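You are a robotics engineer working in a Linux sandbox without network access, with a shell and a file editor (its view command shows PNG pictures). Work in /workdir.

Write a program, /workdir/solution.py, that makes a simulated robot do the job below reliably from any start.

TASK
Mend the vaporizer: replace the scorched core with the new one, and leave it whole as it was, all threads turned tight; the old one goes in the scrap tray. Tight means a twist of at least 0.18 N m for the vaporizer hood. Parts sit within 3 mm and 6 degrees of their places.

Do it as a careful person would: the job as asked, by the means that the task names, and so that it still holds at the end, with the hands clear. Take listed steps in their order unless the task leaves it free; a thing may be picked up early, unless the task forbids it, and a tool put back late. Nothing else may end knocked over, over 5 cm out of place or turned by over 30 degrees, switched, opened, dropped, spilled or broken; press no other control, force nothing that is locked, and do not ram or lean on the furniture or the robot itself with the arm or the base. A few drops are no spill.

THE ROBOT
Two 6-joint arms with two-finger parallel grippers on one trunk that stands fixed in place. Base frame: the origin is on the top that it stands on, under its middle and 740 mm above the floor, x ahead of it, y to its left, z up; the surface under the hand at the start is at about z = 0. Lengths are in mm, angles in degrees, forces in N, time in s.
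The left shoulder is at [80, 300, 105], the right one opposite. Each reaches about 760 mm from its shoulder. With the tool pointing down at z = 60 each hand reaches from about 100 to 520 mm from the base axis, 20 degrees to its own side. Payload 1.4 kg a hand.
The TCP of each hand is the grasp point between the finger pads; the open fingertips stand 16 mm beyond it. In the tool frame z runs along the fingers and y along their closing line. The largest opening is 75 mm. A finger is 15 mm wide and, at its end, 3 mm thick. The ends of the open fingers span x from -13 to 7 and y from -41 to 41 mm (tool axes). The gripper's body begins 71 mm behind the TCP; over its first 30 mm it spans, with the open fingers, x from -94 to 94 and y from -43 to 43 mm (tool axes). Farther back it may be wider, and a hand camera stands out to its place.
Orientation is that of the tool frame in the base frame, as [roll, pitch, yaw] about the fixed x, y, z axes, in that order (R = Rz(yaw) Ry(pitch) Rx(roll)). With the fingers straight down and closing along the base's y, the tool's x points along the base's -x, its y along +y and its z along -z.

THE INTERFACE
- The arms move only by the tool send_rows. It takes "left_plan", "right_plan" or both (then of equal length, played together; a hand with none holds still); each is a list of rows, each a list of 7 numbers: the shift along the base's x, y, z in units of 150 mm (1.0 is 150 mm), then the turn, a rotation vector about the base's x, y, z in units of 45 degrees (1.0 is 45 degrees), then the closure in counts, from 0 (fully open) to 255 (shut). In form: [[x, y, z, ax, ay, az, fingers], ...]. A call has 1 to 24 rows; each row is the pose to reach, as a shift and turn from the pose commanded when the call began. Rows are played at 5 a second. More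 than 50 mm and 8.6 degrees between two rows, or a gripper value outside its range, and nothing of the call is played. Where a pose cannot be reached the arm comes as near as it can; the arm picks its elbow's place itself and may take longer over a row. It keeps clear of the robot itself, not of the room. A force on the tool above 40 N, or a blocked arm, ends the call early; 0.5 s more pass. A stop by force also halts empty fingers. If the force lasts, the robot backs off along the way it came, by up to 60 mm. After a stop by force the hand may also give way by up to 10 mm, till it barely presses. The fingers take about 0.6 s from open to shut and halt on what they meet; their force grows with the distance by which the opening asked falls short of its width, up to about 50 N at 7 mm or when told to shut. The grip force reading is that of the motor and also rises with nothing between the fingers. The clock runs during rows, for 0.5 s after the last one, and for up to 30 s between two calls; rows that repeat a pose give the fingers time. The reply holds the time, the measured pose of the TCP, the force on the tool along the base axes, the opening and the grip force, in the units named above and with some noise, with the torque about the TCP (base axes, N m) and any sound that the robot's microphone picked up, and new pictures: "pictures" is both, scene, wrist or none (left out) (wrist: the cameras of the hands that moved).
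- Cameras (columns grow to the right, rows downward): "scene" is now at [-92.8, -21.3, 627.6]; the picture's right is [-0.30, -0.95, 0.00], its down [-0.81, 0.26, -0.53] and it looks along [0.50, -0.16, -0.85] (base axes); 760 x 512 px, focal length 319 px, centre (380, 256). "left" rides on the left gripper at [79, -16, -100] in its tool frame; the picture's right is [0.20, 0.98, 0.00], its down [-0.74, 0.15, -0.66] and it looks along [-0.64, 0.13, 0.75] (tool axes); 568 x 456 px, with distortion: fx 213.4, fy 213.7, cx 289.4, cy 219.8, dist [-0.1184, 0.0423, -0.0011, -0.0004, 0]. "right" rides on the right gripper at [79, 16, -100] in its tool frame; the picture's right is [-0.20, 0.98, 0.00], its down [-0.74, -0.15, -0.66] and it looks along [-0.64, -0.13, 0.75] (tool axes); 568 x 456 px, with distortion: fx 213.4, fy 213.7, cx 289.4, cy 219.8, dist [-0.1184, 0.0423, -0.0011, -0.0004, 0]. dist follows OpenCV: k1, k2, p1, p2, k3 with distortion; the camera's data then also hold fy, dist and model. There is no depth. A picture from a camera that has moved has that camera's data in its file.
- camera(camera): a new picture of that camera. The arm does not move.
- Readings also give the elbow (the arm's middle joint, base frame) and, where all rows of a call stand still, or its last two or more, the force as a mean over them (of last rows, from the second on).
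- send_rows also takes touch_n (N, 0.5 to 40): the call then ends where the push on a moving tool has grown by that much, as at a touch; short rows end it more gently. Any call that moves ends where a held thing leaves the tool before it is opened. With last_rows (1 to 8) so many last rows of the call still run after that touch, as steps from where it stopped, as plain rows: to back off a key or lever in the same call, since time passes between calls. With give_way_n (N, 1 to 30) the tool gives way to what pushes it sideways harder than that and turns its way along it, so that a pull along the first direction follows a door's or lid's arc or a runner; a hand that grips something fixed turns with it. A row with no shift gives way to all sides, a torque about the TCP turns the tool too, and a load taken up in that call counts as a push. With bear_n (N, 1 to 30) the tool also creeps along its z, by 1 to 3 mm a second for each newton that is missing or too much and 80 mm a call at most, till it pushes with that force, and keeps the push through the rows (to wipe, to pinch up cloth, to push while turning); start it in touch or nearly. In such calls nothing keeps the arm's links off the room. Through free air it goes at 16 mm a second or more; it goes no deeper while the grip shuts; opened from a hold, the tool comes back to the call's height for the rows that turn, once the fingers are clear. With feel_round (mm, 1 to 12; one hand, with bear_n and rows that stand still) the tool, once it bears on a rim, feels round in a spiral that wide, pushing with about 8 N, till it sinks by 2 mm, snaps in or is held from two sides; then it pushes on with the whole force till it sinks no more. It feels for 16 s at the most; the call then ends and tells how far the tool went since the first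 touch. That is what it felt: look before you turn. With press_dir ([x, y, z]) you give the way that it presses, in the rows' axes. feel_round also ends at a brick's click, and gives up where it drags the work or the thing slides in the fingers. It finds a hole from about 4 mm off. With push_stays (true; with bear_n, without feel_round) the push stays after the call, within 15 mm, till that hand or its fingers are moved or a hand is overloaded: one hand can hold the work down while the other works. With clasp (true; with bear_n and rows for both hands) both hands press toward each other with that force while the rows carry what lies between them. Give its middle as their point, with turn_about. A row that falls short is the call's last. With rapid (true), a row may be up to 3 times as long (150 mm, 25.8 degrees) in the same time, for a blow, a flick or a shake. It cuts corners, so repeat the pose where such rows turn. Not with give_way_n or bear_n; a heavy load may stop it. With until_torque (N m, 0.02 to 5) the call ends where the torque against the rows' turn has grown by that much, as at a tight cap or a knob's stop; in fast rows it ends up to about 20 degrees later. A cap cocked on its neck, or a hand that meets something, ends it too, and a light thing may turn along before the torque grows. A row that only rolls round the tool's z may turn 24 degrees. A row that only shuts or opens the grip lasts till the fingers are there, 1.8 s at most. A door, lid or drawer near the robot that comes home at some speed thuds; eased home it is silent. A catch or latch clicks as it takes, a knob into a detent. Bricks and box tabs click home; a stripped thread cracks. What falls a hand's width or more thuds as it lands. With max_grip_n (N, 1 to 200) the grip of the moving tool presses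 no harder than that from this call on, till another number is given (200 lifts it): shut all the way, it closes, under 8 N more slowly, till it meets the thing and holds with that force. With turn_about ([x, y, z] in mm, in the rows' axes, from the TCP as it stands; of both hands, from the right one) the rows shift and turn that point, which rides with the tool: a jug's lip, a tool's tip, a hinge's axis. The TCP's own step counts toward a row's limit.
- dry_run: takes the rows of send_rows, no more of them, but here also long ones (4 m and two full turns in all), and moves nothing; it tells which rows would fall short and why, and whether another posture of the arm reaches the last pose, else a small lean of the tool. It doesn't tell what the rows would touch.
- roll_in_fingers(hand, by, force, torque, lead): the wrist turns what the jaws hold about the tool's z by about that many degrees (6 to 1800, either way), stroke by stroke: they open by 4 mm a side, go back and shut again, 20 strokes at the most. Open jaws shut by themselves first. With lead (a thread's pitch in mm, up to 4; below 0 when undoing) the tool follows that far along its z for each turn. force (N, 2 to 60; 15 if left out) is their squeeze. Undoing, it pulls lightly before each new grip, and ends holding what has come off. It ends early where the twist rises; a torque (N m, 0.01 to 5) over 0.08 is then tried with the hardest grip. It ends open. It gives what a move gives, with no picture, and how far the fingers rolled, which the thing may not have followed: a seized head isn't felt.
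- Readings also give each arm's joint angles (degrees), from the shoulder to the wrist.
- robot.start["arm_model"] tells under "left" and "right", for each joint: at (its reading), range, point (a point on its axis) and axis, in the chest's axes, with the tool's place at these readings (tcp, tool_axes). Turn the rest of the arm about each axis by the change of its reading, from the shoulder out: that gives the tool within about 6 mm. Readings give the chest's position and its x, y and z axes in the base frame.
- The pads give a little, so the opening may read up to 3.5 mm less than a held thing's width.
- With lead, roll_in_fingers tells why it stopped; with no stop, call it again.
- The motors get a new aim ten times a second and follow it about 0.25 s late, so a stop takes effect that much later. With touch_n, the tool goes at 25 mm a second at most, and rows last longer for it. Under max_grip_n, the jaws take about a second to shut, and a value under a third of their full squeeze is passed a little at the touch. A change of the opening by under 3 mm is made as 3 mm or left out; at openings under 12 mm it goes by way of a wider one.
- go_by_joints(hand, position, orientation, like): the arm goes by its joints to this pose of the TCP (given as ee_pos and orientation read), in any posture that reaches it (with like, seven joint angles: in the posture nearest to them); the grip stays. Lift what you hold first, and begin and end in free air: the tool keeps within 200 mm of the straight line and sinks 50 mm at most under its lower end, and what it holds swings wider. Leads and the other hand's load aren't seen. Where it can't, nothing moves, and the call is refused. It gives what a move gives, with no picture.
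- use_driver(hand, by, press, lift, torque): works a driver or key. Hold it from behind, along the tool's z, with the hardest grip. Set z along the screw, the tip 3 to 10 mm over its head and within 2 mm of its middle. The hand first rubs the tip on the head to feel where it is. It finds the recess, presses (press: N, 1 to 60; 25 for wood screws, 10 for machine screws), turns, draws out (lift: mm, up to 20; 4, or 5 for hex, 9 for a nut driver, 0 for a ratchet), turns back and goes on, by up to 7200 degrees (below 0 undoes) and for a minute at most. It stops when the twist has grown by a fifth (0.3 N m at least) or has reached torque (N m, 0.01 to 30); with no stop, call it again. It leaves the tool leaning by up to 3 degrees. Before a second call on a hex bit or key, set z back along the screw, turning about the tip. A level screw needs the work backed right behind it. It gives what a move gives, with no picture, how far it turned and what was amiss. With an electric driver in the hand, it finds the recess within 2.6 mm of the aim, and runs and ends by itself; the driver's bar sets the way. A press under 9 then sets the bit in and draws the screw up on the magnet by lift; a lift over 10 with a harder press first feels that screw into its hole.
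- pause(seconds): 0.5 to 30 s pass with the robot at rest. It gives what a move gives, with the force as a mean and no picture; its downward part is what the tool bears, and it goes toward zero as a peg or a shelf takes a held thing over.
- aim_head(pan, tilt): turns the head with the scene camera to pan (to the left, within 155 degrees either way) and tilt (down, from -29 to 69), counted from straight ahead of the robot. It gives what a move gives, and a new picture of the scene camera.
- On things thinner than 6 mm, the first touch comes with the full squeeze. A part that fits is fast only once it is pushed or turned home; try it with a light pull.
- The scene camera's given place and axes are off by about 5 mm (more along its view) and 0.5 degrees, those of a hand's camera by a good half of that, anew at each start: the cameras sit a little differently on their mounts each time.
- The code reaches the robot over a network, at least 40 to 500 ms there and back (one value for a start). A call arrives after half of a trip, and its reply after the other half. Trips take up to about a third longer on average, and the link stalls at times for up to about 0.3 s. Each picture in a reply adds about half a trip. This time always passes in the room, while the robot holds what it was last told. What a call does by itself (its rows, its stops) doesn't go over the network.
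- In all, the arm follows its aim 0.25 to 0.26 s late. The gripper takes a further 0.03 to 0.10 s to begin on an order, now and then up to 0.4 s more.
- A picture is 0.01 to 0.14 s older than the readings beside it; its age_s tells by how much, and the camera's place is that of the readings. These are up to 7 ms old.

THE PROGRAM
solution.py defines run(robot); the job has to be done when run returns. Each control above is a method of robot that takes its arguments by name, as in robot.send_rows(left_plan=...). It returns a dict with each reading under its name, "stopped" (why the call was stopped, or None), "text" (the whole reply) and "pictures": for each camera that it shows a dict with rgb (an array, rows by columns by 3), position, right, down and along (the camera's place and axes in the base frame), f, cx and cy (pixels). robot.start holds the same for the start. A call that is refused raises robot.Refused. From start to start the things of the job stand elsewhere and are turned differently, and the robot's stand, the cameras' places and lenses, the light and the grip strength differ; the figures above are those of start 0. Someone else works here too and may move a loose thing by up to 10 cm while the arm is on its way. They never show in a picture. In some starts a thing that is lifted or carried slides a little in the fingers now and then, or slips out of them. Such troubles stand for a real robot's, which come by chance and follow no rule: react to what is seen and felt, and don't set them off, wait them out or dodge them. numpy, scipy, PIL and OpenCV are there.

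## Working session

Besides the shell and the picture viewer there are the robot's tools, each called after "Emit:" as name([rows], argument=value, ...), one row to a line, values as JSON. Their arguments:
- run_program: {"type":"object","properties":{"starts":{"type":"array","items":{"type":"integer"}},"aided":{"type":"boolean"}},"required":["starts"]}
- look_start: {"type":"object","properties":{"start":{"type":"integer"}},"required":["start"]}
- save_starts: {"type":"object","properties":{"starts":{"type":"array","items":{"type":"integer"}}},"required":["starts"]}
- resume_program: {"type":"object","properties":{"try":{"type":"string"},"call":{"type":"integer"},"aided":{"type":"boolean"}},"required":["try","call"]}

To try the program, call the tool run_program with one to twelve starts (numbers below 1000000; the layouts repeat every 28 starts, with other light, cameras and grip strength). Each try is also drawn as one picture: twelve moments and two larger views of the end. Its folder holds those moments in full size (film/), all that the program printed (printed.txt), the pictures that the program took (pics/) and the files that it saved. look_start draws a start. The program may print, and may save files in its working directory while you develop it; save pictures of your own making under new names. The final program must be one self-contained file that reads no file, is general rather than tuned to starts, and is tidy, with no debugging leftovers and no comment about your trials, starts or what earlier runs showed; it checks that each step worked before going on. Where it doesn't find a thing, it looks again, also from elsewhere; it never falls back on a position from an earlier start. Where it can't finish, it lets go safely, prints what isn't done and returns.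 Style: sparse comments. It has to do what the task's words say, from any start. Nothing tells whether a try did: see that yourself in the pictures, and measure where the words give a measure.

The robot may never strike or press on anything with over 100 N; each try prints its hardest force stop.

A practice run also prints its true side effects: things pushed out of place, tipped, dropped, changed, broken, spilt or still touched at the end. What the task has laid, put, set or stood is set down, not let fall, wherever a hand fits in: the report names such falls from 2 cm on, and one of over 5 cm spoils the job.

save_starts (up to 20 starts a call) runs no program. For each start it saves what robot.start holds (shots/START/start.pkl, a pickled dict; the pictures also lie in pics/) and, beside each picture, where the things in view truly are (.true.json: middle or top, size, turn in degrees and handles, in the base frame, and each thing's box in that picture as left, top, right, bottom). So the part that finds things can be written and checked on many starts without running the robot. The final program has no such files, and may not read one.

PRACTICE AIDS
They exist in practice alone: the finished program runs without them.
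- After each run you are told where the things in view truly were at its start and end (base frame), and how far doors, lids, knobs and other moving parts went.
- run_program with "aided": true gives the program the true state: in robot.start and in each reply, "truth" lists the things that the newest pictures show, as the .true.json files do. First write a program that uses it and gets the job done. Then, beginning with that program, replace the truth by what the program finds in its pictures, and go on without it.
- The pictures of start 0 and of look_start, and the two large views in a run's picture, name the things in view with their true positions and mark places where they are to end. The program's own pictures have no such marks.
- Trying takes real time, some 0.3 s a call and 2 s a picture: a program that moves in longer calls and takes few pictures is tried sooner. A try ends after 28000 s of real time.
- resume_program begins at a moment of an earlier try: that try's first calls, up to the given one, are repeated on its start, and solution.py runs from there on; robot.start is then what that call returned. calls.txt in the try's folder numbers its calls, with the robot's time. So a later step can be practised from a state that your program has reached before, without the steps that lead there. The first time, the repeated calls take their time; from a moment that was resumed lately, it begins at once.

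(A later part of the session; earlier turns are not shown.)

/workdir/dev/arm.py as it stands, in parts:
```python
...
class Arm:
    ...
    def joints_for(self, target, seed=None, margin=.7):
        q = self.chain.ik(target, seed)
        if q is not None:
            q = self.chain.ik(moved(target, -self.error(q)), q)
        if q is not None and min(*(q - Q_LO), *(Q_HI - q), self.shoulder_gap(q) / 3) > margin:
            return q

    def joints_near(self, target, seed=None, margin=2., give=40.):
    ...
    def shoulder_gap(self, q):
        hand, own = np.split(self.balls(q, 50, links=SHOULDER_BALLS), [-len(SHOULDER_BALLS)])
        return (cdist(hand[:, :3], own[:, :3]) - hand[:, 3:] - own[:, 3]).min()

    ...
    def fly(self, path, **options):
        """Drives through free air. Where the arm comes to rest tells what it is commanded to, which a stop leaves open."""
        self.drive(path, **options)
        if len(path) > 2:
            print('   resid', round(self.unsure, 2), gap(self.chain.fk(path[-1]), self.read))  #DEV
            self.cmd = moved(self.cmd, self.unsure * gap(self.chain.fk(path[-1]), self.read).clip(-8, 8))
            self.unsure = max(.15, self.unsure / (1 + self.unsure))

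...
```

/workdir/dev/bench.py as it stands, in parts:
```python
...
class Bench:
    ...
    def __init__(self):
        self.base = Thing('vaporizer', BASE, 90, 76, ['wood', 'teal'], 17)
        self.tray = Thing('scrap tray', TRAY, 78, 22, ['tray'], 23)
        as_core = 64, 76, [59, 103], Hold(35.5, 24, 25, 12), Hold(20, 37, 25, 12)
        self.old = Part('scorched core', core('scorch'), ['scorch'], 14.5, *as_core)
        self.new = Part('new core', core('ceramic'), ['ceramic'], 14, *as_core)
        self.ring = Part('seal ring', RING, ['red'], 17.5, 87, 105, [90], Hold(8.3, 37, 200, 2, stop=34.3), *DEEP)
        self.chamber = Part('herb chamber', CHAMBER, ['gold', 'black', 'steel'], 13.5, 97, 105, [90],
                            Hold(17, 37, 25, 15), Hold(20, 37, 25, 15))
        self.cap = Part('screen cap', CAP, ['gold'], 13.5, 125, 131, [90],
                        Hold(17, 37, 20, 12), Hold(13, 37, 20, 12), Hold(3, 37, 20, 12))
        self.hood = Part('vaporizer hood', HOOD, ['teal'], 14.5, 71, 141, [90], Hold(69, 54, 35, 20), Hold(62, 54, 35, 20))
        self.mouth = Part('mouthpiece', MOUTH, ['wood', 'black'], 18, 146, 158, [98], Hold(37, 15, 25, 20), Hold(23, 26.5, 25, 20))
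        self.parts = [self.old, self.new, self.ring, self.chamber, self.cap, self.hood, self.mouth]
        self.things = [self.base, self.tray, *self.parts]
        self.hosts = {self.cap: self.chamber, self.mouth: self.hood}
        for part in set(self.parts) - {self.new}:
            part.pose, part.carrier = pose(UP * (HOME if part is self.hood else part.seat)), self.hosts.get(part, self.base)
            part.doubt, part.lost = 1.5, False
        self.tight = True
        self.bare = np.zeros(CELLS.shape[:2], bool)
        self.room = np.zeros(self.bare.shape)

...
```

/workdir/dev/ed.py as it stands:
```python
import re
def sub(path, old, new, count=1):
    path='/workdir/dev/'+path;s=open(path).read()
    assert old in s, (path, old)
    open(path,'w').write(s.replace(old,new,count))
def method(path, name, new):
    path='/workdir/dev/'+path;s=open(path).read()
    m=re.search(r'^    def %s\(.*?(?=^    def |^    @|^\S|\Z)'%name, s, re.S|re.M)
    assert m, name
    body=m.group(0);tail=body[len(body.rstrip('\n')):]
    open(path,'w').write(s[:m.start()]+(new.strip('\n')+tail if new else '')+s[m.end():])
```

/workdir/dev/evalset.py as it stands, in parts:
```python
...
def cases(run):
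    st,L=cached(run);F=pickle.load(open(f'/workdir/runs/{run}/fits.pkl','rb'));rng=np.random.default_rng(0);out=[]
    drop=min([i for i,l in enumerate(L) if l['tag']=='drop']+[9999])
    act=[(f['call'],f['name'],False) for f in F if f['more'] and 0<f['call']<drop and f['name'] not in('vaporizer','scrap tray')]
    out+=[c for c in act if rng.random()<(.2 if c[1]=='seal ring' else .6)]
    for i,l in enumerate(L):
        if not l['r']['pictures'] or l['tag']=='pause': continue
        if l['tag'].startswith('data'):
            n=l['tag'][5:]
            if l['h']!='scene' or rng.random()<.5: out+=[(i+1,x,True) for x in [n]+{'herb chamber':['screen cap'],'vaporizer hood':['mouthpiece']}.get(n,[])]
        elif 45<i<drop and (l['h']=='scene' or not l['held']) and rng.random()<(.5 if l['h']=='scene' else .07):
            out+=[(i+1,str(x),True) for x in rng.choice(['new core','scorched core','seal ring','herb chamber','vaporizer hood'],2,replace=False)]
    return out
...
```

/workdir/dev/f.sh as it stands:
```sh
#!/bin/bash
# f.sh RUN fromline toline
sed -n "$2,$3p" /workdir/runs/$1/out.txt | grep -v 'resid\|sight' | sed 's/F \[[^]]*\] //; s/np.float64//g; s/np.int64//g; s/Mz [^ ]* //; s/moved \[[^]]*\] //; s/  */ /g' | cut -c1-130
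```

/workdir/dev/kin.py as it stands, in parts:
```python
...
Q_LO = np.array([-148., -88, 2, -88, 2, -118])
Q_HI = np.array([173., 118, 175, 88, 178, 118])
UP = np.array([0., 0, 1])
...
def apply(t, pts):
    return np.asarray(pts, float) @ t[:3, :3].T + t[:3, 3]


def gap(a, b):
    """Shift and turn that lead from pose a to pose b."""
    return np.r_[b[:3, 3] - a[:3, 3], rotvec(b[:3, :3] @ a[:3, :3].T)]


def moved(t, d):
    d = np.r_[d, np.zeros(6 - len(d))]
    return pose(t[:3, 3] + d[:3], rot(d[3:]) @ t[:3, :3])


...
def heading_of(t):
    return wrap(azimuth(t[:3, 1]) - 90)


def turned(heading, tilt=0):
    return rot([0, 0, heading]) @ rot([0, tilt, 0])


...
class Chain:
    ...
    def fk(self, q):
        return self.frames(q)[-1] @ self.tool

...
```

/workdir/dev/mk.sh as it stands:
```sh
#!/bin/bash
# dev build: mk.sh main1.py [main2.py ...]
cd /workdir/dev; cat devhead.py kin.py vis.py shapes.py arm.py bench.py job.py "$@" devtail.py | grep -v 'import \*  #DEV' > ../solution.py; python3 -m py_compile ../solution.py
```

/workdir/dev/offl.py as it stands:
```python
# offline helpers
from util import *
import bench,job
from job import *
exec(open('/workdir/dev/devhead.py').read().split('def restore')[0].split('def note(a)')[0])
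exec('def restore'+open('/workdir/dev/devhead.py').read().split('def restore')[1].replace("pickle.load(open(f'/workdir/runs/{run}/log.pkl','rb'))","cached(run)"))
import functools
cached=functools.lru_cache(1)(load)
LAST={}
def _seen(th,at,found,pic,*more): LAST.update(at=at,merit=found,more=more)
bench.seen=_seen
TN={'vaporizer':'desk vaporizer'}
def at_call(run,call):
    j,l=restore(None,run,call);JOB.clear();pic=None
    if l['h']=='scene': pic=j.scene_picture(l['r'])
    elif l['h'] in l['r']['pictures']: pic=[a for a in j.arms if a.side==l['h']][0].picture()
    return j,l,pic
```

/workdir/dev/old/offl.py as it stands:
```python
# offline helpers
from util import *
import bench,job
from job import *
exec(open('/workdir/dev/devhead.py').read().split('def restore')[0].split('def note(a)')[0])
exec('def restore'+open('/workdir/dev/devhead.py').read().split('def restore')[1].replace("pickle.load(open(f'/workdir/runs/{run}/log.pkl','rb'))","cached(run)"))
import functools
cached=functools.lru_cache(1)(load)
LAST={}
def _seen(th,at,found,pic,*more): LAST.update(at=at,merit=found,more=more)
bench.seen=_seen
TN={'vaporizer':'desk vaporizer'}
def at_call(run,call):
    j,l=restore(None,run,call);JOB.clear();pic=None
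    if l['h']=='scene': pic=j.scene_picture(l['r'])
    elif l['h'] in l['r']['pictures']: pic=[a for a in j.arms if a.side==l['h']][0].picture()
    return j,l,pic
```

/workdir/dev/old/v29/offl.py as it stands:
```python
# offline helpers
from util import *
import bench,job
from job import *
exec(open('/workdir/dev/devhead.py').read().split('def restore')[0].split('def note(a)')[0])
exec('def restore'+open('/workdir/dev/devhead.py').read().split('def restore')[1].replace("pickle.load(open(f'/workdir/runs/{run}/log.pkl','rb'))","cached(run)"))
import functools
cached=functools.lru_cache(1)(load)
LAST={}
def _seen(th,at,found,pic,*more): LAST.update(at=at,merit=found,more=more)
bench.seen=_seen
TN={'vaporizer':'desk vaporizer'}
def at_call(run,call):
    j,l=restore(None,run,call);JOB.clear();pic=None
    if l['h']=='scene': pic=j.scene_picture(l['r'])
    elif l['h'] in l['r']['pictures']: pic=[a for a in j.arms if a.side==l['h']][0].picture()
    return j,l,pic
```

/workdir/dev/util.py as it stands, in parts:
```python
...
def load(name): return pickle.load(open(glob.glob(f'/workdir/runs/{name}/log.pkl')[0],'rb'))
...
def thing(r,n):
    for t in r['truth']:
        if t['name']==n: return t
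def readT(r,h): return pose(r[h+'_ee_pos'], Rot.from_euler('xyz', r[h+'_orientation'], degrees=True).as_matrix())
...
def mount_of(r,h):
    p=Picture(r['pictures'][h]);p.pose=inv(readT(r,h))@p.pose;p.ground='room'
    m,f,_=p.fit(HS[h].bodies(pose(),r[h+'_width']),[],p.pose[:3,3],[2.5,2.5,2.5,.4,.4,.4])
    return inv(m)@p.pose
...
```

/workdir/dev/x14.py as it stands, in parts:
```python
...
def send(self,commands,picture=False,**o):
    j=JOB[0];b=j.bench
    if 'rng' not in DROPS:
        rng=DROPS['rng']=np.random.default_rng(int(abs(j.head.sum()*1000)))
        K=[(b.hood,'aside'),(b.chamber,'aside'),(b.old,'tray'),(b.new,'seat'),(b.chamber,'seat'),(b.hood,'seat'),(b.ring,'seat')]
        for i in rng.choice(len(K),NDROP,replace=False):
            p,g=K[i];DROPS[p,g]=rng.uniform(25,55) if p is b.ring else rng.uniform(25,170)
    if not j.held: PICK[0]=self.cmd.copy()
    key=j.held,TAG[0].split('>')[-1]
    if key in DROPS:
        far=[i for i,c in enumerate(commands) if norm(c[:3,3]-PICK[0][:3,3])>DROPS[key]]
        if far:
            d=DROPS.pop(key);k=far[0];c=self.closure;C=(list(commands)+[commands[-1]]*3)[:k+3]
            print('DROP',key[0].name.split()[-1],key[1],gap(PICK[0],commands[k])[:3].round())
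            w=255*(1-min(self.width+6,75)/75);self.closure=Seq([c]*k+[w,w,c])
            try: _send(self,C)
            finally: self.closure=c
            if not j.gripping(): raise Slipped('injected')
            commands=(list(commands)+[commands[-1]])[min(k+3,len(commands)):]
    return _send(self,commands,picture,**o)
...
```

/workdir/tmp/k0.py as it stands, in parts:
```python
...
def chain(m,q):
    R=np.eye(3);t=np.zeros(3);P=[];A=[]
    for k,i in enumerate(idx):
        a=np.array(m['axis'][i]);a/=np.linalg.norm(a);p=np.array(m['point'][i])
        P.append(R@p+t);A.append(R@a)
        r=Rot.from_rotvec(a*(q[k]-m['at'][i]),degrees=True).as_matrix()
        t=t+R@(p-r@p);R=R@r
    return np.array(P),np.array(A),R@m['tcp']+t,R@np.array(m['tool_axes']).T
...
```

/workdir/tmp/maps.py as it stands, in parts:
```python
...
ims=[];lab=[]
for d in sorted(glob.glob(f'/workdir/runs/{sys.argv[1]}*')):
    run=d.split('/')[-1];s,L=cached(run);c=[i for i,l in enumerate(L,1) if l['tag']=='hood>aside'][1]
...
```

Emit:
run_program(starts=[224,225,227,228,229,230,231,232,234,240,242,282], aided=true)

```text
start 224: the program ran to its end; ended at 742 s after 246 calls; force stops 0; side effects: none; picture: runs/038_start224/film.png
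truly, at the start (base frame, mm): desk vaporizer middle [279.0, -105.0, 38.0], turned -161.0 degrees; new core middle [371.0, -286.0, 20.0], turned 101.0 degrees; mouthpiece middle [279.0, -105.0, 173.0], turned -161.0 degrees; vaporizer hood middle [279.0, -105.0, 110.0], turned -161.0 degrees; scrap tray inside top [445.0, -443.0, 4.0], turned -128.0 degrees; scrap tray middle [445.0, -443.0, 11.0], turned -128.0 degrees; tissue box middle [620.0, -380.0, 63.0], turned -71.0 degrees; leaflet middle [541.0, 87.0, 133.0], turned -86.0 degrees; vape box middle [620.0, -590.0, 11.0], turned -56.0 degrees
truly, at the end (base frame, mm): desk vaporizer middle [279.0, -105.0, 38.0], turned -161.0 degrees; mouthpiece middle [278.0, -106.0, 173.0], turned 12.0 degrees; vaporizer hood middle [279.0, -105.0, 110.0], turned -141.0 degrees; scorched core middle [446.0, -444.0, 24.0], turned 136.0 degrees; scrap tray inside top [445.0, -443.0, 4.0], turned -128.0 degrees; leaflet middle [541.0, 87.0, 133.0], turned -86.0 degrees; scrap tray middle [445.0, -443.0, 11.0], turned -128.0 degrees; tissue box middle [620.0, -380.0, 63.0], turned -71.0 degrees
cpu 74 DROP hood aside [ 1. -4. 51.] | injected | DROP mouthpiece seat [12.  2. 74.] | injected | WIGGLE mouthpiece 2.5 | DONE |

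start 225: the program ran to its end; ended at 734 s after 263 calls; force stops 0; side effects: none; picture: runs/038_start225/film.png
truly, at the start (base frame, mm): desk vaporizer middle [286.0, -140.0, 38.0], turned -153.0 degrees; new core middle [401.0, -274.0, 20.0], turned -57.0 degrees; mouthpiece middle [286.0, -140.0, 173.0], turned -153.0 degrees; vaporizer hood middle [286.0, -140.0, 110.0], turned -153.0 degrees; scrap tray inside top [417.0, -390.0, 4.0], turned 7.0 degrees; scrap tray middle [417.0, -390.0, 11.0], turned 7.0 degrees; leaflet middle [563.0, 133.0, 133.0], turned -70.0 degrees; tissue box middle [670.0, -430.0, 63.0], turned -71.0 degrees
truly, at the end (base frame, mm): desk vaporizer middle [285.0, -140.0, 38.0], turned -154.0 degrees; mouthpiece middle [285.0, -140.0, 173.0], turned 123.0 degrees; vaporizer hood middle [285.0, -140.0, 110.0], turned 109.0 degrees; scorched core middle [416.0, -389.0, 24.0], turned 159.0 degrees; scrap tray inside top [417.0, -390.0, 4.0], turned 7.0 degrees; leaflet middle [563.0, 133.0, 133.0], turned -70.0 degrees; scrap tray middle [417.0, -390.0, 11.0], turned 7.0 degrees
cpu 83 DROP hood aside [ 6. 88. 92.] | injected | RETRY seal ring | held thing left tool | mouthpiece is not in fingers | DROP mouthpiece seat [  8.  -1. 163.] | injected | DONE |

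start 227: the program ran to its end; ended at 720 s after 266 calls; force stops 0; side effects: none; picture: runs/038_start227/film.png
truly, at the start (base frame, mm): desk vaporizer middle [290.0, -146.0, 38.0], turned -114.0 degrees; new core middle [224.0, -322.0, 20.0], turned 88.0 degrees; mouthpiece middle [290.0, -146.0, 173.0], turned -114.0 degrees; vaporizer hood middle [290.0, -146.0, 110.0], turned -114.0 degrees; scrap tray inside top [344.0, -415.0, 4.0], turned -166.0 degrees; scrap tray middle [344.0, -415.0, 11.0], turned -166.0 degrees; leaflet middle [529.0, 103.0, 133.0], turned -85.0 degrees; tissue box middle [670.0, -430.0, 63.0], turned -71.0 degrees
truly, at the end (base frame, mm): desk vaporizer middle [290.0, -145.0, 38.0], turned -114.0 degrees; mouthpiece middle [289.0, -146.0, 173.0], turned -55.0 degrees; vaporizer hood middle [290.0, -145.0, 110.0], turned -87.0 degrees; scorched core middle [345.0, -415.0, 24.0], turned -169.0 degrees; scrap tray inside top [344.0, -415.0, 4.0], turned -166.0 degrees; leaflet middle [529.0, 103.0, 133.0], turned -85.0 degrees; scrap tray middle [344.0, -415.0, 11.0], turned -166.0 degrees
cpu 74 DROP hood seat [ 1.  3. 48.] | injected | DROP mouthpiece seat [  8.   3. 167.] | injected | WIGGLE mouthpiece 2.5 | DONE |

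start 228: the program ran to its end; ended at 1050 s after 313 calls; force stops 0; side effects: none; picture: runs/038_start228/film.png
truly, at the start (base frame, mm): desk vaporizer middle [182.0, -177.0, 38.0], turned -78.0 degrees; new core middle [315.0, -31.0, 20.0], turned -176.0 degrees; mouthpiece middle [182.0, -177.0, 173.0], turned -78.0 degrees; vaporizer hood middle [182.0, -177.0, 110.0], turned -78.0 degrees; scrap tray inside top [230.0, -413.0, 4.0], turned -77.0 degrees; leaflet middle [529.0, 182.0, 133.0], turned -78.0 degrees; scrap tray middle [230.0, -413.0, 11.0], turned -77.0 degrees; tissue box middle [620.0, -380.0, 63.0], turned -71.0 degrees; vape box middle [620.0, -590.0, 11.0], turned -56.0 degrees
truly, at the end (base frame, mm): desk vaporizer middle [181.0, -177.0, 38.0], turned -79.0 degrees; mouthpiece middle [181.0, -177.0, 173.0], turned -86.0 degrees; vaporizer hood middle [181.0, -177.0, 110.0], turned -60.0 degrees; scorched core middle [230.0, -414.0, 24.0], turned -157.0 degrees; scrap tray inside top [230.0, -413.0, 4.0], turned -77.0 degrees; leaflet middle [529.0, 182.0, 133.0], turned -78.0 degrees; scrap tray middle [230.0, -413.0, 11.0], turned -77.0 degrees; tissue box middle [620.0, -380.0, 63.0], turned -71.0 degrees
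cpu 233 DROP hood aside [109. -29. 108.] | injected | held thing left tool | WIGGLE herb chamber 2.5 | WIGGLE herb chamber 4 | DROP mouthpiece seat [ 2.  2. 40.] | injected | DONE |

start 229: the program ran to its end; ended at 728 s after 274 calls; force stops 0; side effects: none; picture: runs/038_start229/film.png
truly, at the start (base frame, mm): desk vaporizer middle [247.0, -109.0, 38.0], turned -145.0 degrees; new core middle [405.0, -88.0, 20.0], turned -81.0 degrees; mouthpiece middle [247.0, -109.0, 173.0], turned -145.0 degrees; vaporizer hood middle [247.0, -109.0, 110.0], turned -145.0 degrees; scrap tray inside top [414.0, -356.0, 4.0], turned -108.0 degrees; scrap tray middle [414.0, -356.0, 11.0], turned -108.0 degrees; tissue box middle [670.0, -330.0, 63.0], turned -71.0 degrees; leaflet middle [585.0, 61.0, 133.0], turned -89.0 degrees; vape box middle [670.0, -540.0, 11.0], turned -56.0 degrees
truly, at the end (base frame, mm): desk vaporizer middle [247.0, -109.0, 38.0], turned -145.0 degrees; mouthpiece middle [247.0, -110.0, 173.0], turned 139.0 degrees; vaporizer hood middle [247.0, -109.0, 110.0], turned -8.0 degrees; scorched core middle [415.0, -357.0, 24.0], turned 160.0 degrees; scrap tray inside top [414.0, -356.0, 4.0], turned -108.0 degrees; leaflet middle [585.0, 61.0, 133.0], turned -89.0 degrees; scrap tray middle [414.0, -356.0, 11.0], turned -108.0 degrees
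cpu 78 DROP hood seat [ 4.  5. 72.] | injected | DROP mouthpiece seat [13.  3. 98.] | injected | WIGGLE mouthpiece 2.5 | DONE |

start 230: the program ran to its end; ended at 722 s after 266 calls; force stops 0; side effects: none; picture: runs/038_start230/film.png
truly, at the start (base frame, mm): desk vaporizer middle [243.0, -171.0, 38.0], turned -132.0 degrees; mouthpiece middle [243.0, -171.0, 173.0], turned -132.0 degrees; vaporizer hood middle [243.0, -171.0, 110.0], turned -132.0 degrees; scrap tray inside top [464.0, -513.0, 4.0], turned -116.0 degrees; leaflet middle [495.0, 186.0, 133.0], turned -75.0 degrees; scrap tray middle [464.0, -513.0, 11.0], turned -116.0 degrees; tissue box middle [670.0, -430.0, 63.0], turned -71.0 degrees
truly, at the end (base frame, mm): desk vaporizer middle [242.0, -171.0, 38.0], turned -132.0 degrees; mouthpiece middle [243.0, -171.0, 173.0], turned 145.0 degrees; vaporizer hood middle [242.0, -171.0, 110.0], turned -101.0 degrees; scorched core middle [459.0, -512.0, 24.0], turned -158.0 degrees; scrap tray inside top [464.0, -513.0, 4.0], turned -116.0 degrees; leaflet middle [495.0, 186.0, 133.0], turned -75.0 degrees; scrap tray middle [464.0, -513.0, 11.0], turned -116.0 degrees
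cpu 80 something is in way of right arm | DROP hood seat [ 6.  8. 99.] | injected | DROP mouthpiece seat [10.  1. 75.] | injected | DONE |

start 231: the program ran to its end; ended at 809 s after 276 calls; force stops 0; side effects: none; picture: runs/038_start231/film.png
truly, at the start (base frame, mm): desk vaporizer middle [305.0, -177.0, 38.0], turned 9.0 degrees; new core middle [468.0, -396.0, 20.0], turned 54.0 degrees; mouthpiece middle [305.0, -177.0, 173.0], turned 9.0 degrees; vaporizer hood middle [305.0, -177.0, 110.0], turned 9.0 degrees; scrap tray inside top [541.0, -284.0, 4.0], turned 132.0 degrees; scrap tray middle [541.0, -284.0, 11.0], turned 132.0 degrees; leaflet middle [457.0, 68.0, 133.0], turned -49.0 degrees; tissue box middle [778.0, -184.0, 63.0], turned -26.0 degrees
truly, at the end (base frame, mm): desk vaporizer middle [305.0, -177.0, 38.0], turned 9.0 degrees; mouthpiece middle [305.0, -177.0, 173.0], turned -124.0 degrees; vaporizer hood middle [305.0, -177.0, 110.0], turned 157.0 degrees; scorched core middle [539.0, -285.0, 24.0], turned -16.0 degrees; scrap tray inside top [541.0, -284.0, 4.0], turned 132.0 degrees; leaflet middle [466.0, 74.0, 133.0], turned -49.0 degrees; scrap tray middle [541.0, -284.0, 11.0], turned 132.0 degrees
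cpu 95 DROP hood aside [-37. 145. 109.] | injected | MOVED leaflet [457.0, 68.0, 133.0] [466.0, 74.0, 133.0] -49.0 -49.0 | DROP mouthpiece seat [  8.  -2. 162.] | injected | WIGGLE mouthpiece 2.5 | DONE |

start 232: the program ran to its end; ended at 836 s after 288 calls; force stops 0; side effects: none; picture: runs/038_start232/film.png
truly, at the start (base frame, mm): desk vaporizer middle [281.0, -132.0, 38.0], turned -93.0 degrees; new core middle [404.0, -218.0, 20.0], turned -66.0 degrees; mouthpiece middle [281.0, -132.0, 173.0], turned -93.0 degrees; vaporizer hood middle [281.0, -132.0, 110.0], turned -93.0 degrees; scrap tray inside top [457.0, -376.0, 4.0], turned -104.0 degrees; scrap tray middle [457.0, -376.0, 11.0], turned -104.0 degrees; tissue box middle [670.0, -330.0, 63.0], turned -71.0 degrees; leaflet middle [610.0, 51.0, 133.0], turned -97.0 degrees; vape box middle [670.0, -540.0, 11.0], turned -56.0 degrees
truly, at the end (base frame, mm): desk vaporizer middle [280.0, -132.0, 38.0], turned -93.0 degrees; mouthpiece middle [280.0, -132.0, 173.0], turned 8.0 degrees; vaporizer hood middle [280.0, -132.0, 110.0], turned 36.0 degrees; scorched core middle [458.0, -374.0, 24.0], turned -142.0 degrees; scrap tray inside top [457.0, -376.0, 4.0], turned -104.0 degrees; scrap tray middle [457.0, -376.0, 11.0], turned -104.0 degrees
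cpu 100 DROP hood aside [ 23. 128.  93.] | injected | DROP mouthpiece seat [13.  1. 98.] | injected | WIGGLE mouthpiece 2.5 | DONE |

start 234: the program ran to its end; ended at 775 s after 283 calls; force stops 0; side effects: none; picture: runs/038_start234/film.png
truly, at the start (base frame, mm): desk vaporizer middle [217.0, 198.0, 38.0], turned -86.0 degrees; new core middle [404.0, -52.0, 20.0], turned 82.0 degrees; mouthpiece middle [217.0, 198.0, 173.0], turned -86.0 degrees; vaporizer hood middle [217.0, 198.0, 110.0], turned -86.0 degrees; scrap tray inside top [439.0, -228.0, 4.0], turned -87.0 degrees; scrap tray middle [439.0, -228.0, 11.0], turned -87.0 degrees; leaflet middle [599.0, 279.0, 133.0], turned -87.0 degrees; vape box middle [670.0, -340.0, 11.0], turned -56.0 degrees; tissue box middle [670.0, -130.0, 63.0], turned -71.0 degrees
truly, at the end (base frame, mm): desk vaporizer middle [216.0, 199.0, 38.0], turned -87.0 degrees; mouthpiece middle [216.0, 199.0, 173.0], turned 77.0 degrees; vaporizer hood middle [216.0, 199.0, 110.0], turned 91.0 degrees; scorched core middle [442.0, -230.0, 24.0], turned -144.0 degrees; scrap tray inside top [439.0, -228.0, 4.0], turned -87.0 degrees; scrap tray middle [439.0, -228.0, 11.0], turned -87.0 degrees; leaflet middle [599.0, 279.0, 133.0], turned -87.0 degrees
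cpu 114 DROP mouthpiece aside [87. 17. 43.] | injected | DROP hood seat [ -3.  -1. 169.] | injected | DONE |

start 240: the program ran to its end; ended at 702 s after 268 calls; force stops 0; side effects: none; picture: runs/038_start240/film.png
truly, at the start (base frame, mm): desk vaporizer middle [202.0, 192.0, 38.0], turned -75.0 degrees; new core middle [347.0, 213.0, 20.0], turned 20.0 degrees; mouthpiece middle [202.0, 192.0, 173.0], turned -75.0 degrees; vaporizer hood middle [202.0, 192.0, 110.0], turned -75.0 degrees; scrap tray inside top [211.0, -86.0, 4.0], turned -4.0 degrees; vape box middle [570.0, -240.0, 11.0], turned -56.0 degrees; leaflet middle [471.0, 573.0, 133.0], turned -78.0 degrees; scrap tray middle [211.0, -86.0, 11.0], turned -4.0 degrees; tissue box middle [570.0, -30.0, 63.0], turned -71.0 degrees; flower tin middle [570.0, -590.0, 23.0], turned -125.0 degrees
truly, at the end (base frame, mm): desk vaporizer middle [202.0, 192.0, 38.0], turned -75.0 degrees; mouthpiece middle [202.0, 192.0, 173.0], turned -107.0 degrees; vaporizer hood middle [202.0, 192.0, 110.0], turned -52.0 degrees; scorched core middle [211.0, -86.0, 24.0], turned -107.0 degrees; scrap tray inside top [211.0, -86.0, 4.0], turned -4.0 degrees; vape box middle [570.0, -240.0, 11.0], turned -56.0 degrees; scrap tray middle [211.0, -86.0, 11.0], turned -4.0 degrees; leaflet middle [471.0, 573.0, 133.0], turned -78.0 degrees; tissue box middle [570.0, -30.0, 63.0], turned -71.0 degrees; flower tin middle [570.0, -590.0, 23.0], turned -125.0 degrees
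cpu 76 DROP hood seat [ 3.  2. 33.] | injected | DROP mouthpiece seat [ 11. -11.  98.] | injected | DONE |

start 242: the program ran to its end; ended at 881 s after 304 calls; force stops 0; side effects: none; picture: runs/038_start242/film.png
truly, at the start (base frame, mm): desk vaporizer middle [358.0, 262.0, 38.0], turned -60.0 degrees; new core middle [408.0, 120.0, 20.0], turned 125.0 degrees; mouthpiece middle [358.0, 262.0, 173.0], turned -60.0 degrees; vaporizer hood middle [358.0, 262.0, 110.0], turned -60.0 degrees; scrap tray inside top [441.0, -81.0, 4.0], turned -106.0 degrees; scrap tray middle [441.0, -81.0, 11.0], turned -106.0 degrees; vape box middle [670.0, -240.0, 11.0], turned -56.0 degrees; leaflet middle [587.0, 554.0, 133.0], turned -94.0 degrees; tissue box middle [670.0, -30.0, 63.0], turned -71.0 degrees; flower tin middle [670.0, -590.0, 23.0], turned -125.0 degrees
truly, at the end (base frame, mm): desk vaporizer middle [358.0, 263.0, 38.0], turned -60.0 degrees; mouthpiece middle [358.0, 262.0, 173.0], turned 143.0 degrees; vaporizer hood middle [358.0, 263.0, 110.0], turned -139.0 degrees; scorched core middle [445.0, -80.0, 24.0], turned -97.0 degrees; scrap tray inside top [441.0, -81.0, 4.0], turned -106.0 degrees; scrap tray middle [441.0, -81.0, 11.0], turned -106.0 degrees; vape box middle [670.0, -240.0, 11.0], turned -56.0 degrees; tissue box middle [670.0, -30.0, 63.0], turned -71.0 degrees; leaflet middle [587.0, 554.0, 133.0], turned -94.0 degrees; flower tin middle [670.0, -590.0, 23.0], turned -125.0 degrees
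cpu 103 RETRY seal ring | DROP hood seat [ -2.  -0. 168.] | injected | DROP mouthpiece seat [ 8.  3. 56.] | injected | DONE |

start 282: the program ran to its end; ended at 822 s after 262 calls; force stops 0; side effects: none; picture: runs/038_start282/film.png
truly, at the start (base frame, mm): desk vaporizer middle [403.0, 181.0, 38.0], turned -105.0 degrees; new core middle [259.0, 128.0, 20.0], turned -161.0 degrees; mouthpiece middle [403.0, 181.0, 173.0], turned -105.0 degrees; vaporizer hood middle [403.0, 181.0, 110.0], turned -105.0 degrees; scrap tray inside top [348.0, -134.0, 4.0], turned -134.0 degrees; scrap tray middle [348.0, -134.0, 11.0], turned -134.0 degrees; leaflet middle [614.0, 415.0, 133.0], turned -86.0 degrees; vape box middle [670.0, -340.0, 11.0], turned -56.0 degrees; tissue box middle [670.0, -130.0, 63.0], turned -71.0 degrees
truly, at the end (base frame, mm): desk vaporizer middle [403.0, 181.0, 38.0], turned -105.0 degrees; mouthpiece middle [403.0, 181.0, 173.0], turned -4.0 degrees; vaporizer hood middle [403.0, 181.0, 110.0], turned 60.0 degrees; scorched core middle [351.0, -133.0, 24.0], turned -143.0 degrees; scrap tray inside top [348.0, -134.0, 4.0], turned -134.0 degrees; leaflet middle [614.0, 415.0, 133.0], turned -86.0 degrees; scrap tray middle [348.0, -134.0, 11.0], turned -134.0 degrees
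cpu 97 DROP mouthpiece aside [-13. 101.  43.] | injected | DROP hood seat [ 4.  1. 52.] | injected | DONE |
```

```bash
cd /workdir; cat > tmp/seat.py <<'E'
from util import *
for d in sorted(glob.glob(f'/workdir/runs/{sys.argv[1]}*')):
    s,L=load(d.split('/')[-1]);T={}
    for i,l in enumerate(L,1):
        r=l['r'];b=r.get('pictures') and thing(r,'desk vaporizer')
        if b:
            for t in r['truth']:
                if t['name'] in('new core','seal ring','herb chamber','screen cap','mouthpiece'):
                    T[t['name'].split()[-1][:5]]=f"{np.hypot(*np.subtract(t['centre'],b['centre'])[:2]):.1f}/{t['centre'][2]:.0f}/{t['tilt']}@{i-len(L)}"
    print(d[-3:],*[f'{k} {v}' for k,v in sorted(T.items())])
E
./py tmp/seat.py 038; n=$(grep -n 'in the way' runs/038_start230/out.txt | cut -d: -f1); dev/f.sh 038_start230 $((n-8)) $((n+10)); n=$(grep -n 'WIGGLE mouth' runs/038_start227/out.txt | cut -d: -f1); dev/f.sh 038_start227 $((n-16)) $((n+8))
```

```text
224 cap 0.0/133/0@-91 chamb 1.0/114/0@-80 core 0.0/85/0@-1 mouth 1.4/173/0@-1 ring 1.0/92/0@-80
225 cap 2.0/133/0@-94 chamb 1.0/114/0@-86 core 1.0/85/0@-1 mouth 0.0/173/0@-1 ring 1.4/92/0@-86
227 cap 1.0/133/0@-35 chamb 1.0/114/0@-100 core 0.0/85/0@-1 mouth 1.4/173/0@-1 ring 0.0/92/0@-100
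228 cap 1.0/133/0@-1 chamb 1.0/114/0@-1 core 0.0/85/0@-1 mouth 0.0/173/0@-1 ring 0.0/92/0@-1
229 cap 1.4/133/0@-1 chamb 0.0/114/0@-1 core 1.0/85/0@-1 mouth 1.0/173/0@-1 ring 1.0/92/0@-1
230 cap 1.4/133/0@-93 chamb 1.0/114/0@-81 core 0.0/85/0@-1 mouth 1.0/173/0@-1 ring 1.4/92/0@-81
231 cap 1.0/133/0@-33 chamb 0.0/114/0@-100 core 0.0/85/0@-37 mouth 0.0/173/0@-1 ring 1.0/92/0@-100
232 cap 3.2/133/0@-110 chamb 2.2/114/0@-98 core 1.0/85/0@-1 mouth 0.0/173/0@-1 ring 1.4/92/0@-98
234 cap 1.0/133/0@-1 chamb 1.0/114/0@-1 core 1.0/85/0@-1 mouth 0.0/173/0@-1 ring 1.0/92/0@-1
240 cap 1.4/133/0@-108 chamb 1.0/114/0@-98 core 1.0/85/0@-1 mouth 0.0/173/0@-1 ring 1.0/92/0@-98
242 cap 1.0/133/0@-1 chamb 1.0/114/0@-1 core 1.0/85/0@-1 mouth 1.0/173/0@-1 ring 1.0/92/0@-1
282 cap 1.4/133/0@-80 chamb 1.0/114/0@-70 core 1.0/85/0@-1 mouth 0.0/173/0@-1 ring 1.4/92/0@-70
 plan scorched core 0.9 (35.5, 12, (35.0), (-30.0), (0.0), array([ 454.39, -530.09, 4. ]))
88 core>tray [ 234.9 -178. 109.6] lag [2. 0.4 3.8 0.3] w 44.3 0.0
89 core>tray [ 234.9 -178. 107.7] lag [2.1 0.3 1.9 0.4] w 22.7 20.5
90 core>tray [ 236.3 -177.6 128.3] lag [ 0.7 -0.2 -1.6 0.4] w 22.7 20.9
 fit scorched core 0.88 [ 237.6 -176.4 105.7] tilt 0.6 ERR [-5.4 -5.4 0.7] ttilt 0
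 travel 23.4 clear 16.5 rows 22
91 core>tray [ 470. -532.7 150.3] lag [0. 0. 0. 0.] w 22.7 20.9 right hand out of reach, approached as far as the arm can: row 18 
MISHAP something is in the way of the right arm
92 core>tray [ 469.7 -532.4 149.1] lag [-0.2 0.5 -1.3 -0. ] w 22.7 20.1
93 core>tray [ 455.2 -523. 161.3] lag [-14. 11.2 -13.7 0.1] w 22.7 20.7
 travel 17.2 clear 47.7 rows 10
94 core>tray [ 312.1 -450.9 64.8] lag [-16.2 14. -8.8 0.3] w 22.7 20.8
95 core>tray [ 317.7 -458.7 50.3] lag [-10. 5.4 2. 0.2] w 22.7 20.4
96 core>tray [ 319.7 -459.3 44.7] lag [-12.4 7.2 4.2 0.4] w 22.7 21.0
97 core>tray [ 314.8 -456.4 45.1] lag [-4.9 2.8 0.5 -0. ] w 22.7 20.7
98 core>tray [ 313.8 -455.2 44.1] lag [-6.3 3.4 -0.5 -0. ] w 43.7 0.0
99 core>tray [ 305.3 -449.9 72.4] lag [-10.2 6.1 -3.7 0.3] w 43.7 0.0
252 mouthpiece>seat [ 421.6 -267.1 58.3] lag [ 0.3 0. 3.8 -0.6] w 46.9 0.0
 fit mouthpiece 0.75 [ 422.5 -262.4 8. ] tilt 99.1 ERR [ 0.5 6.6 -3. ] ttilt 100
253 mouthpiece>seat [ 423.3 -265.2 17.7] lag [ 2.3 -0.4 3.4 -0.2] w 46.9 0.0
254 mouthpiece>seat [ 422.6 -265.9 17.5] lag [ 1.6 -1.1 3.2 -0.2] w 27.1 22.7
255 mouthpiece>seat [ 423.8 -265.6 40.6] lag [-0.7 -1.2 -7.8 -0.2] w 27.1 23.2
 fit mouthpiece 0.4 [ 424.3 -262.1 32.6] tilt 99.8 ERR [ 0.3 6.9 -1.4] ttilt 101
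 travel 31.5 clear 8.1 rows 24
256 mouthpiece>seat [ 282.4 -145.5 188.2] lag [ 0.7 -1.3 -0.4 -0.2] w 27.1 23.0
257 mouthpiece>seat [ 282.4 -145.5 188.2] lag [ 0.7 -1.3 -0.4 -0.2] w 27.1 22.5
 fit mouthpiece 0.41 [ 289.9 -140.9 195.1] tilt 0.6 ERR [2.9 6.1 2.1] ttilt 2
258 mouthpiece>seat [ 282.7 -145.7 181.7] lag [ 0.7 -0.9 0.1 -0.1] w 27.1 23.5
259 mouthpiece>seat [ 284.2 -143.9 178.1] lag [ 2.6 0.1 13.5 -0.3] w 27.1 22.7
 fit mouthpiece 0.53 [ 290.4 -140.3 185.9] tilt 5.0 ERR [2.4 5.7 2.9] ttilt 1
WIGGLE mouthpiece 2.5
260 mouthpiece>seat [ 285. -143.9 171.1] lag [ 3.4 0.6 6.2 -0.1] w 27.1 23.3
 fit mouthpiece 0.71 [ 290.2 -140.6 174.7] tilt 0.2 ERR [1.2 5.4 1.7] ttilt 1
261 mouthpiece>seat [ 285.1 -143.7 169.3] lag [ 0.4 0.4 -1. 0.1] w 27.1 22.9
262 mouthpiece>seat [ 285.2 -143.8 168.8] lag [ 0.6 0.3 -1.5 0.1] w 47.1 0.0
263 mouthpiece>seat [ 286.2 -144. 216.7] lag [ 0.4 -0.8 -3.9 0.1] w 47.1 0.1
264 mouthpiece>seat [ 286.1 -143.8 216.6] lag [ 0.3 -0.5 -4. 0.2] w 34.1 0.0
 travel 3.5 clear 14.7 rows 14
```

```bash
cd /workdir; cat > tmp/seat2.py <<'E'
from util import *
E=[]
for d in sorted(glob.glob(f'/workdir/runs/{sys.argv[1]}*')):
    try: s,L=load(d.split('/')[-1]);F=pickle.load(open(d+'/fits.pkl','rb'))
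    except Exception: continue
    out=[]
    for name,tag,h in(('new core','core>seat',20),('seal ring','ring>seat',5),('herb chamber','chamber>seat',17),('screen cap','cap>seat',8)):
        fs=[f for f in F if f['name']==name and f['more'] and L[f['call']-1]['tag'] in(tag,'chamber>seat' if 'cap' in name else '')]
        if not fs: continue
        f=fs[-1];b=f['things']['vaporizer'];R=turned(heading_of(f['hand']))
        o=(apply(f['at'],UP*h)-b[:3,3])@R;r=L[f['call']-1]['r'];t=None
        if f['truth'] and thing(r,'desk vaporizer'): t=np.subtract(f['truth']['centre'],thing(r,'desk vaporizer')['centre'])@R
        if norm(o[:2])<8: out.append((name[-4:],o[:2].round(1),t is not None and t[:2].round(1)));E.append((name,o[:2],t))
    if out and (norm(out[-1][1])>2 or out[-1][2] is not False and norm(out[-1][2])>2.1): print(d[-12:],*[x for o in out[2:] for x in o])
for n in('new core','seal ring','herb chamber','screen cap'):
    o=np.array([e[1] for e in E if e[0]==n and e[2] is not None]);t=np.array([e[2][:2] for e in E if e[0]==n and e[2] is not None])
    print(n,len(o),'true',t.mean(0),t.std(0),'belief',o.mean(0),o.std(0),'err sd',(o-t).std(0))
E
./py tmp/seat2.py '03[345678]'; grep 'out of reach' runs/038_start230/out.txt | cut -c100-600
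```

```text
033_start172 mber [-0.2 -0.6] [-1.4  0. ]  cap [-0.6 -0.5] [-2.1 -0.7]
033_start175 mber [-0.8 -0.4] [0. 0.]  cap [-2.  -0.1] [0. 0.]
034_start164 mber [-0.3 -0.9] [-1.3 -1.5]  cap [-0.1 -0.7] [-2.1 -0.9]
034_start171 mber [-1.   0.2] [-0.8  0.6]  cap [-0.5 -0.3] [-2.2  0.3]
035_start185 mber [-1.2 -1.4] False  cap [-1.6 -1.5] False
035_start186 mber [-1.1 -1.2] False  cap [-1.6 -1.3] False
036_start169 mber [-0.8 -0.1] [-1.4 -0.3]  cap [-0.2 -0.9] [ 226.5 -100. ]
036_start174 mber [ 0.  -0.8] [-1.4 -0.2]  cap [-0.4 -1. ] [-2.  -1.1]
036_start191 mber [-1.3 -0.4] [-1.4  0.3]  cap [-1.7 -0.8] [-2.2 -0.3]
036_start193 mber [-0.8 -0.3] [-1.4 -0.2]  cap [-1.3 -0.1] [-2.  -0.9]
037_start205 mber [-1.5 -0.1] False  cap [-2.1 -0.2] False
038_start229 mber [-0.7  0.9] [-0.7  0.7]  cap [-1.3  1.1] [-2.1  0.8]
038_start232 mber [-0.6 -1.5] [-0.4 -2.2]  cap [-0.7 -1.8] [-1. -3.]
038_start242 mber [-0.8  0.4] [-1.1  0.9]  cap [-1.6  0.5] [-1.3  1.8]
new core 40 true [ 0.06 -0.02] [0.6  0.51] belief [-0.85  0.07] [0.52 0.3 ] err sd [0.58 0.44]
seal ring 39 true [-0.02 -0.31] [0.72 0.8 ] belief [ 0.23 -0.38] [0.5 0.7] err sd [0.58 0.36]
herb chamber 39 true [-0.72 -0.08] [0.69 0.7 ] belief [-0.57 -0.17] [0.5  0.55] err sd [0.63 0.4 ]
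screen cap 38 true [ 5.   -2.93] [36.43 15.98] belief [-0.77 -0.23] [0.65 0.64] err sd [36.34 15.85]
 hand out of reach, approached as far as the arm can: row 18 (row 18: joint 4 at its end (1 is at the shoulder); short by 12.0 mm and 1.0 degrees)
```

```bash
cd /workdir; sed -n '91,93p' runs/038_start230/calls.txt | cut -c1-300; cat > tmp/t5.py <<'E'
from offl import *
s,L=load('038_start230')
print(L[90]['r']['text'][:900])
for i in range(86,104):
    r=L[i]['r']
    if L[i]['h']!='scene': print(i+1,r['time'],r['right_joint angles'],gap(L[i]['cmd'],readT(r,'right')).round(1))
E
./py tmp/t5.py; grep -c 'out of reach' runs/03[3-8]*/out.txt | grep -v ':0'; grep -h 'out of reach, app' runs/03[3-8]*/out.txt | sed 's/.*can://' | cut -c1-200
```

```text
91 264.3 s send_rows
92 265.1 s send_rows
93 266.8 s send_rows
time: 264.3
left_ee_pos: [304.0, 295.8, 128.2]
left_orientation: [-179.6, -0.9, 179.9]
left_ft_force: [-0.1, -0.3, 0.4]
left_torque: [0.01, 0.04, 0.02]
left_width: 75.1
left_finger_force: 0.0
left_joint angles: [0.6, 4.3, 0.0, 99.6, 77.0, 89.6, 0.5]
left_elbow: [100.0, 300.0, 367.8]
right_ee_pos: [482.4, -530.2, 151.1]
right_orientation: [176.7, 19.0, 149.3]
right_ft_force: [3.1, -1.1, 1.1]
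right_torque: [-0.13, -0.15, -0.01]
right_width: 22.7
right_finger_force: 20.9
right_joint angles: [-29.7, 49.1, 0.0, 27.7, 84.2, 87.0, 0.9]
right_elbow: [250.9, -409.0, 277.8]
right hand out of reach, approached as far as the arm can: row 18 (row 18: joint 4 at its end (1 is at the shoulder); short by 12.0 mm and 1.0 degrees)
right joints allow a turn about the tool's z of: [120.0, -120.0]
chest position: [0.1, -0.1, 105.0]
chest axes: [[1.0, 0.0, 0.0], [0.0, 1.0, 0.0], [0.0, 0.0, 1.0]]
head pan, til
87 252.7 [35.6, -17.6, 0.0, 116.3, 64.0, 87.5, 2.2] [-1.9  0.5 -0.7 -0.2  0.1 -0.2]
88 254.9 [34.7, -14.2, 0.0, 119.1, 61.2, 86.9, 0.6] [ 2.   0.4  3.8  0.1 -0.3  0.3]
89 257.3 [34.6, -14.1, 0.0, 119.4, 60.8, 86.6, 0.4] [ 2.1  0.3  1.9  0.2 -0.1  0.4]
90 258.9 [34.5, -13.7, 0.0, 114.4, 65.4, 86.6, 0.2] [ 0.7 -0.2 -1.6 -0.1  0.4  0.4]
91 264.3 [-29.7, 49.1, 0.0, 27.7, 84.2, 87.0, 0.9] [0. 0. 0. 0. 0. 0.]
92 265.1 [-29.6, 49.2, 0.0, 27.8, 84.3, 87.1, 1.0] [-0.2  0.5 -1.3  0.2  0.3 -0. ]
93 266.8 [-29.4, 42.0, 0.0, 37.7, 81.4, 87.1, 1.6] [-14.   11.2 -13.7   2.9   4.4   0.1]
94 270.1 [-31.1, 4.2, 0.0, 112.7, 48.3, 87.3, 2.2] [-16.2  14.   -8.8   2.7   3.9   0.3]
95 271.7 [-31.9, 3.5, 0.0, 117.2, 40.6, 86.8, 1.2] [-10.    5.4   2.    0.1   0.    0.2]
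96 273.7 [-31.6, 3.7, 0.0, 118.4, 38.5, 86.9, 1.5] [-12.4   7.2   4.2   0.5   0.    0.4]
97 275.1 [-31.7, 2.4, 0.0, 119.7, 38.5, 86.9, 1.4] [-4.9  2.8  0.5 -0.1 -0.1 -0. ]
98 276.4 [-31.9, 2.3, 0.0, 119.9, 38.5, 86.6, 1.4] [-6.3  3.4 -0.5  0.3 -0.1 -0. ]
99 278.0 [-31.9, -1.3, 0.0, 116.8, 45.5, 86.6, 1.4] [-10.2   6.1  -3.7   0.7   0.7   0.3]
100 281.7 [-31.9, 4.5, 0.0, 110.3, 51.0, 86.9, 0.5] [-7.8  2.7  6.1 -0.  -0.7  0.1]
101 283.6 [-31.8, 7.0, 0.0, 114.2, 44.4, 86.9, 1.3] [-3.3  0.9  4.  -0.  -0.8  0. ]
102 285.4 [-31.8, 7.1, 0.0, 114.0, 44.6, 86.9, 1.4] [-4.7  1.2  4.5 -0.  -0.8 -0.2]
103 287.2 [-31.6, 7.2, 0.0, 113.9, 44.5, 87.1, 1.3] [-3.6  2.3  4.6 -0.1 -0.8 -0.3]
104 289.0 [-31.5, 7.2, 0.0, 114.3, 44.3, 87.1, 1.1] [-5.1  2.4  3.5 -0.2 -0.5 -0.3]
runs/033_start154/out.txt:10
runs/034_start174/out.txt:3
runs/038_start230/out.txt:1
runs/038_start234/out.txt:1
 row 3 (row 3: the arm would meet the robot's body; short by 8.0 mm and 1.0 degrees)
 row 1 (row 1: the arm would meet the robot's body; short by 7.0 mm and 0.0 degrees)
 row 2 (row 2: the arm would meet the robot's body; short by 20.0 mm and 6.0 degrees)
 row 2 (row 2: the arm would meet the robot's body; short by 16.0 mm and 5.0 degrees)
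 row 2 (row 2: the arm would meet the robot's body; short by 5.0 mm and 1.0 degrees)
 row 1 (row 1: the arm would meet the robot's body; short by 6.0 mm and 0.0 degrees)
 row 4 (row 4: the arm would meet the robot's body; short by 20.0 mm and 6.0 degrees)
 row 1 (row 1: the arm would meet the robot's body; short by 5.0 mm and 0.0 degrees)
 row 2 (row 2: the arm would meet the robot's body; short by 16.0 mm and 5.0 degrees)
 row 2 (row 2: the arm would meet the robot's body; short by 6.0 mm and 0.0 degrees)
 row 13 (row 13: the arm would meet the robot's body; short by 11.0 mm and 0.0 degrees)
 row 3 (row 3: the arm would meet the robot's body; short by 9.0 mm and 2.0 degrees)
 row 1 (row 1: the arm would meet the robot's body; short by 8.0 mm and 0.0 degrees)
 row 18 (row 18: joint 4 at its end (1 is at the shoulder); short by 12.0 mm and 1.0 degrees)
 row 1 (row 1: the arm can't take that pose from this posture; short by 0.0 mm and 3.0 degrees)
```

```bash
cd /workdir; cat > tmp/t6.py <<'E'
from util import *
R=[]
for d in sorted(glob.glob('/workdir/runs/03[578]*')):
    s,L=load(d.split('/')[-1])
    q=[(l['r'][l['h']+'_joint angles'][3],i,l['tag'],l['pose'][:3,3].round()) for i,l in enumerate(L,1) if l['h']!='scene']
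    R.append((min(q,key=lambda x:x[0]),d[-12:]))
for r in sorted(R,key=lambda r:r[0][0])[:8]: print(*r[0],r[1])
print(s['arm_model']['right'])
E
./py tmp/t6.py | cut -c1-900;  n=$(grep -n 'out of reach' runs/038_start234/out.txt | cut -d: -f1); dev/f.sh 038_start234 $((n-4)) $((n+5))
```

```text
22.0 84 core>tray [ 376. -137.   79.] 035_start195
27.7 91 core>tray [ 470. -533.  150.] 038_start230
28.1 118 core>tray [ 550. -289.   83.] 038_start231
30.3 106 core>tray [439. -82.  79.] 038_start242
32.5 83 core>tray [437. -85.  82.] 035_start186
35.2 88 core>tray [ 346. -121.   81.] 037_start273
36.1 79 core>tray [ 547. -288.   81.] 037_start203
37.8 154 hood>seat [301.  45. 225.] 038_start229
{'at': [0.48, 26.3, 0.0, 73.59, 82.03, 89.52, 0.38], 'range': [[-148.0, 173.0], [-88.0, 118.0], [0.0, 0.0], [2.0, 175.0], [-88.0, 88.0], [2.0, 178.0], [-118.0, 118.0]], 'point': [[60.0, -300.0, -40.9], [80.0, -299.8, 0.0], [80.0, -299.8, 0.0], [197.0, -298.8, 236.7], [448.6, -296.7, 253.8], [485.6, -296.4, 178.5], [445.0, -296.5, 144.5]], 'axis': [[0.0, 0.0, 1.0], [-0.0084, 1.0, 0.0], [0.0, 0.0, 0.0], [-0.0084, 1.0, 0.0], [-0.0084, 1.0, 0.0], [-0.9994, -0.0084, 0.0335], [-0.0335, 0.0081, -0.9994]], 'slides': [False, False, False, False, False, False, False], 'tcp': [396.6, -295.5, 15.1], 'tool_axes': [[-0.9994, -0.0017, 0.0335], [-0.0014, 1.0, 0.0081], [-0.0335, 0.0081, -0.9994]]}
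247 hood>seat [207.6 201.5 139. ] lag [-0.2 -0.9 -1.9 2. ] w 52.9 48.8
248 hood>seat [207.6 200.8 139.3] lag [ 0.1 -1.8 -3.5 2.2] w 52.8 47.9
249 hood>seat [207. 201.9 139.3] lag [-1.1 -0.5 -1.5 3. ] w 52.8 47.4
>> TIGHT 62.6971250901267 0.54
250 hood>seat [207. 201.5 139.3] lag [0. 0. 0. 0.] w 73.8 0.0 left hand out of reach, approached as far as the arm can: row 1 (row
251 hood>seat [208.6 203.3 188.9] lag [ 1.5 2.5 -1.3 -0.1] w 73.8 0.1
 fit vaporizer hood 14.56 any 1 [207.3 202. 112. ] tilt 0.8 ERR [-8.7 3. 2. ] ttilt 0
252 mouthpiece>seat [209.3 202.8 189.7] lag [ 1.5 2. -0.6 -0.2] w 34.9 0.1
 travel 3.4 clear 20.9 rows 17
```

```bash
cd /workdir/dev; cat > /tmp/e.py <<'E'
from ed import *
sub('arm.py',"""        if q is not None and min(*(q - Q_LO), *(Q_HI - q), self.shoulder_gap(q) / 3) > margin:
            return q
""","""        if q is not None and self.leeway(q) > margin:
            return q

    def leeway(self, q):
        \"\"\"How far the joints are from their limits. The wrist needs more of it when the elbow is nearly straight.\"\"\"
        return min(*(q - Q_LO), *(Q_HI - q), Q_HI[3] - q[3] - (45 - q[2]) / 5, self.shoulder_gap(q) / 3)
""")
sub('arm.py',"""            self.cmd = moved(self.cmd, self.unsure * gap(self.chain.fk(path[-1]), self.read).clip(-8, 8))
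""","""            most = max(8, 25 * self.unsure)
            self.cmd = moved(self.cmd, self.unsure * gap(self.chain.fk(path[-1]), self.read).clip(-most, most))
""")
E
/workdir/py /tmp/e.py; sed 's/for i in rng.choice(len(K),NDROP,replace=False):/K=[k for k in K if k[0] is not b.hood]\n        for i in rng.choice(len(K),NDROP,replace=False):/' x14.py > x16.py; ./mk.sh x16.py
```

```text
(no output)
```

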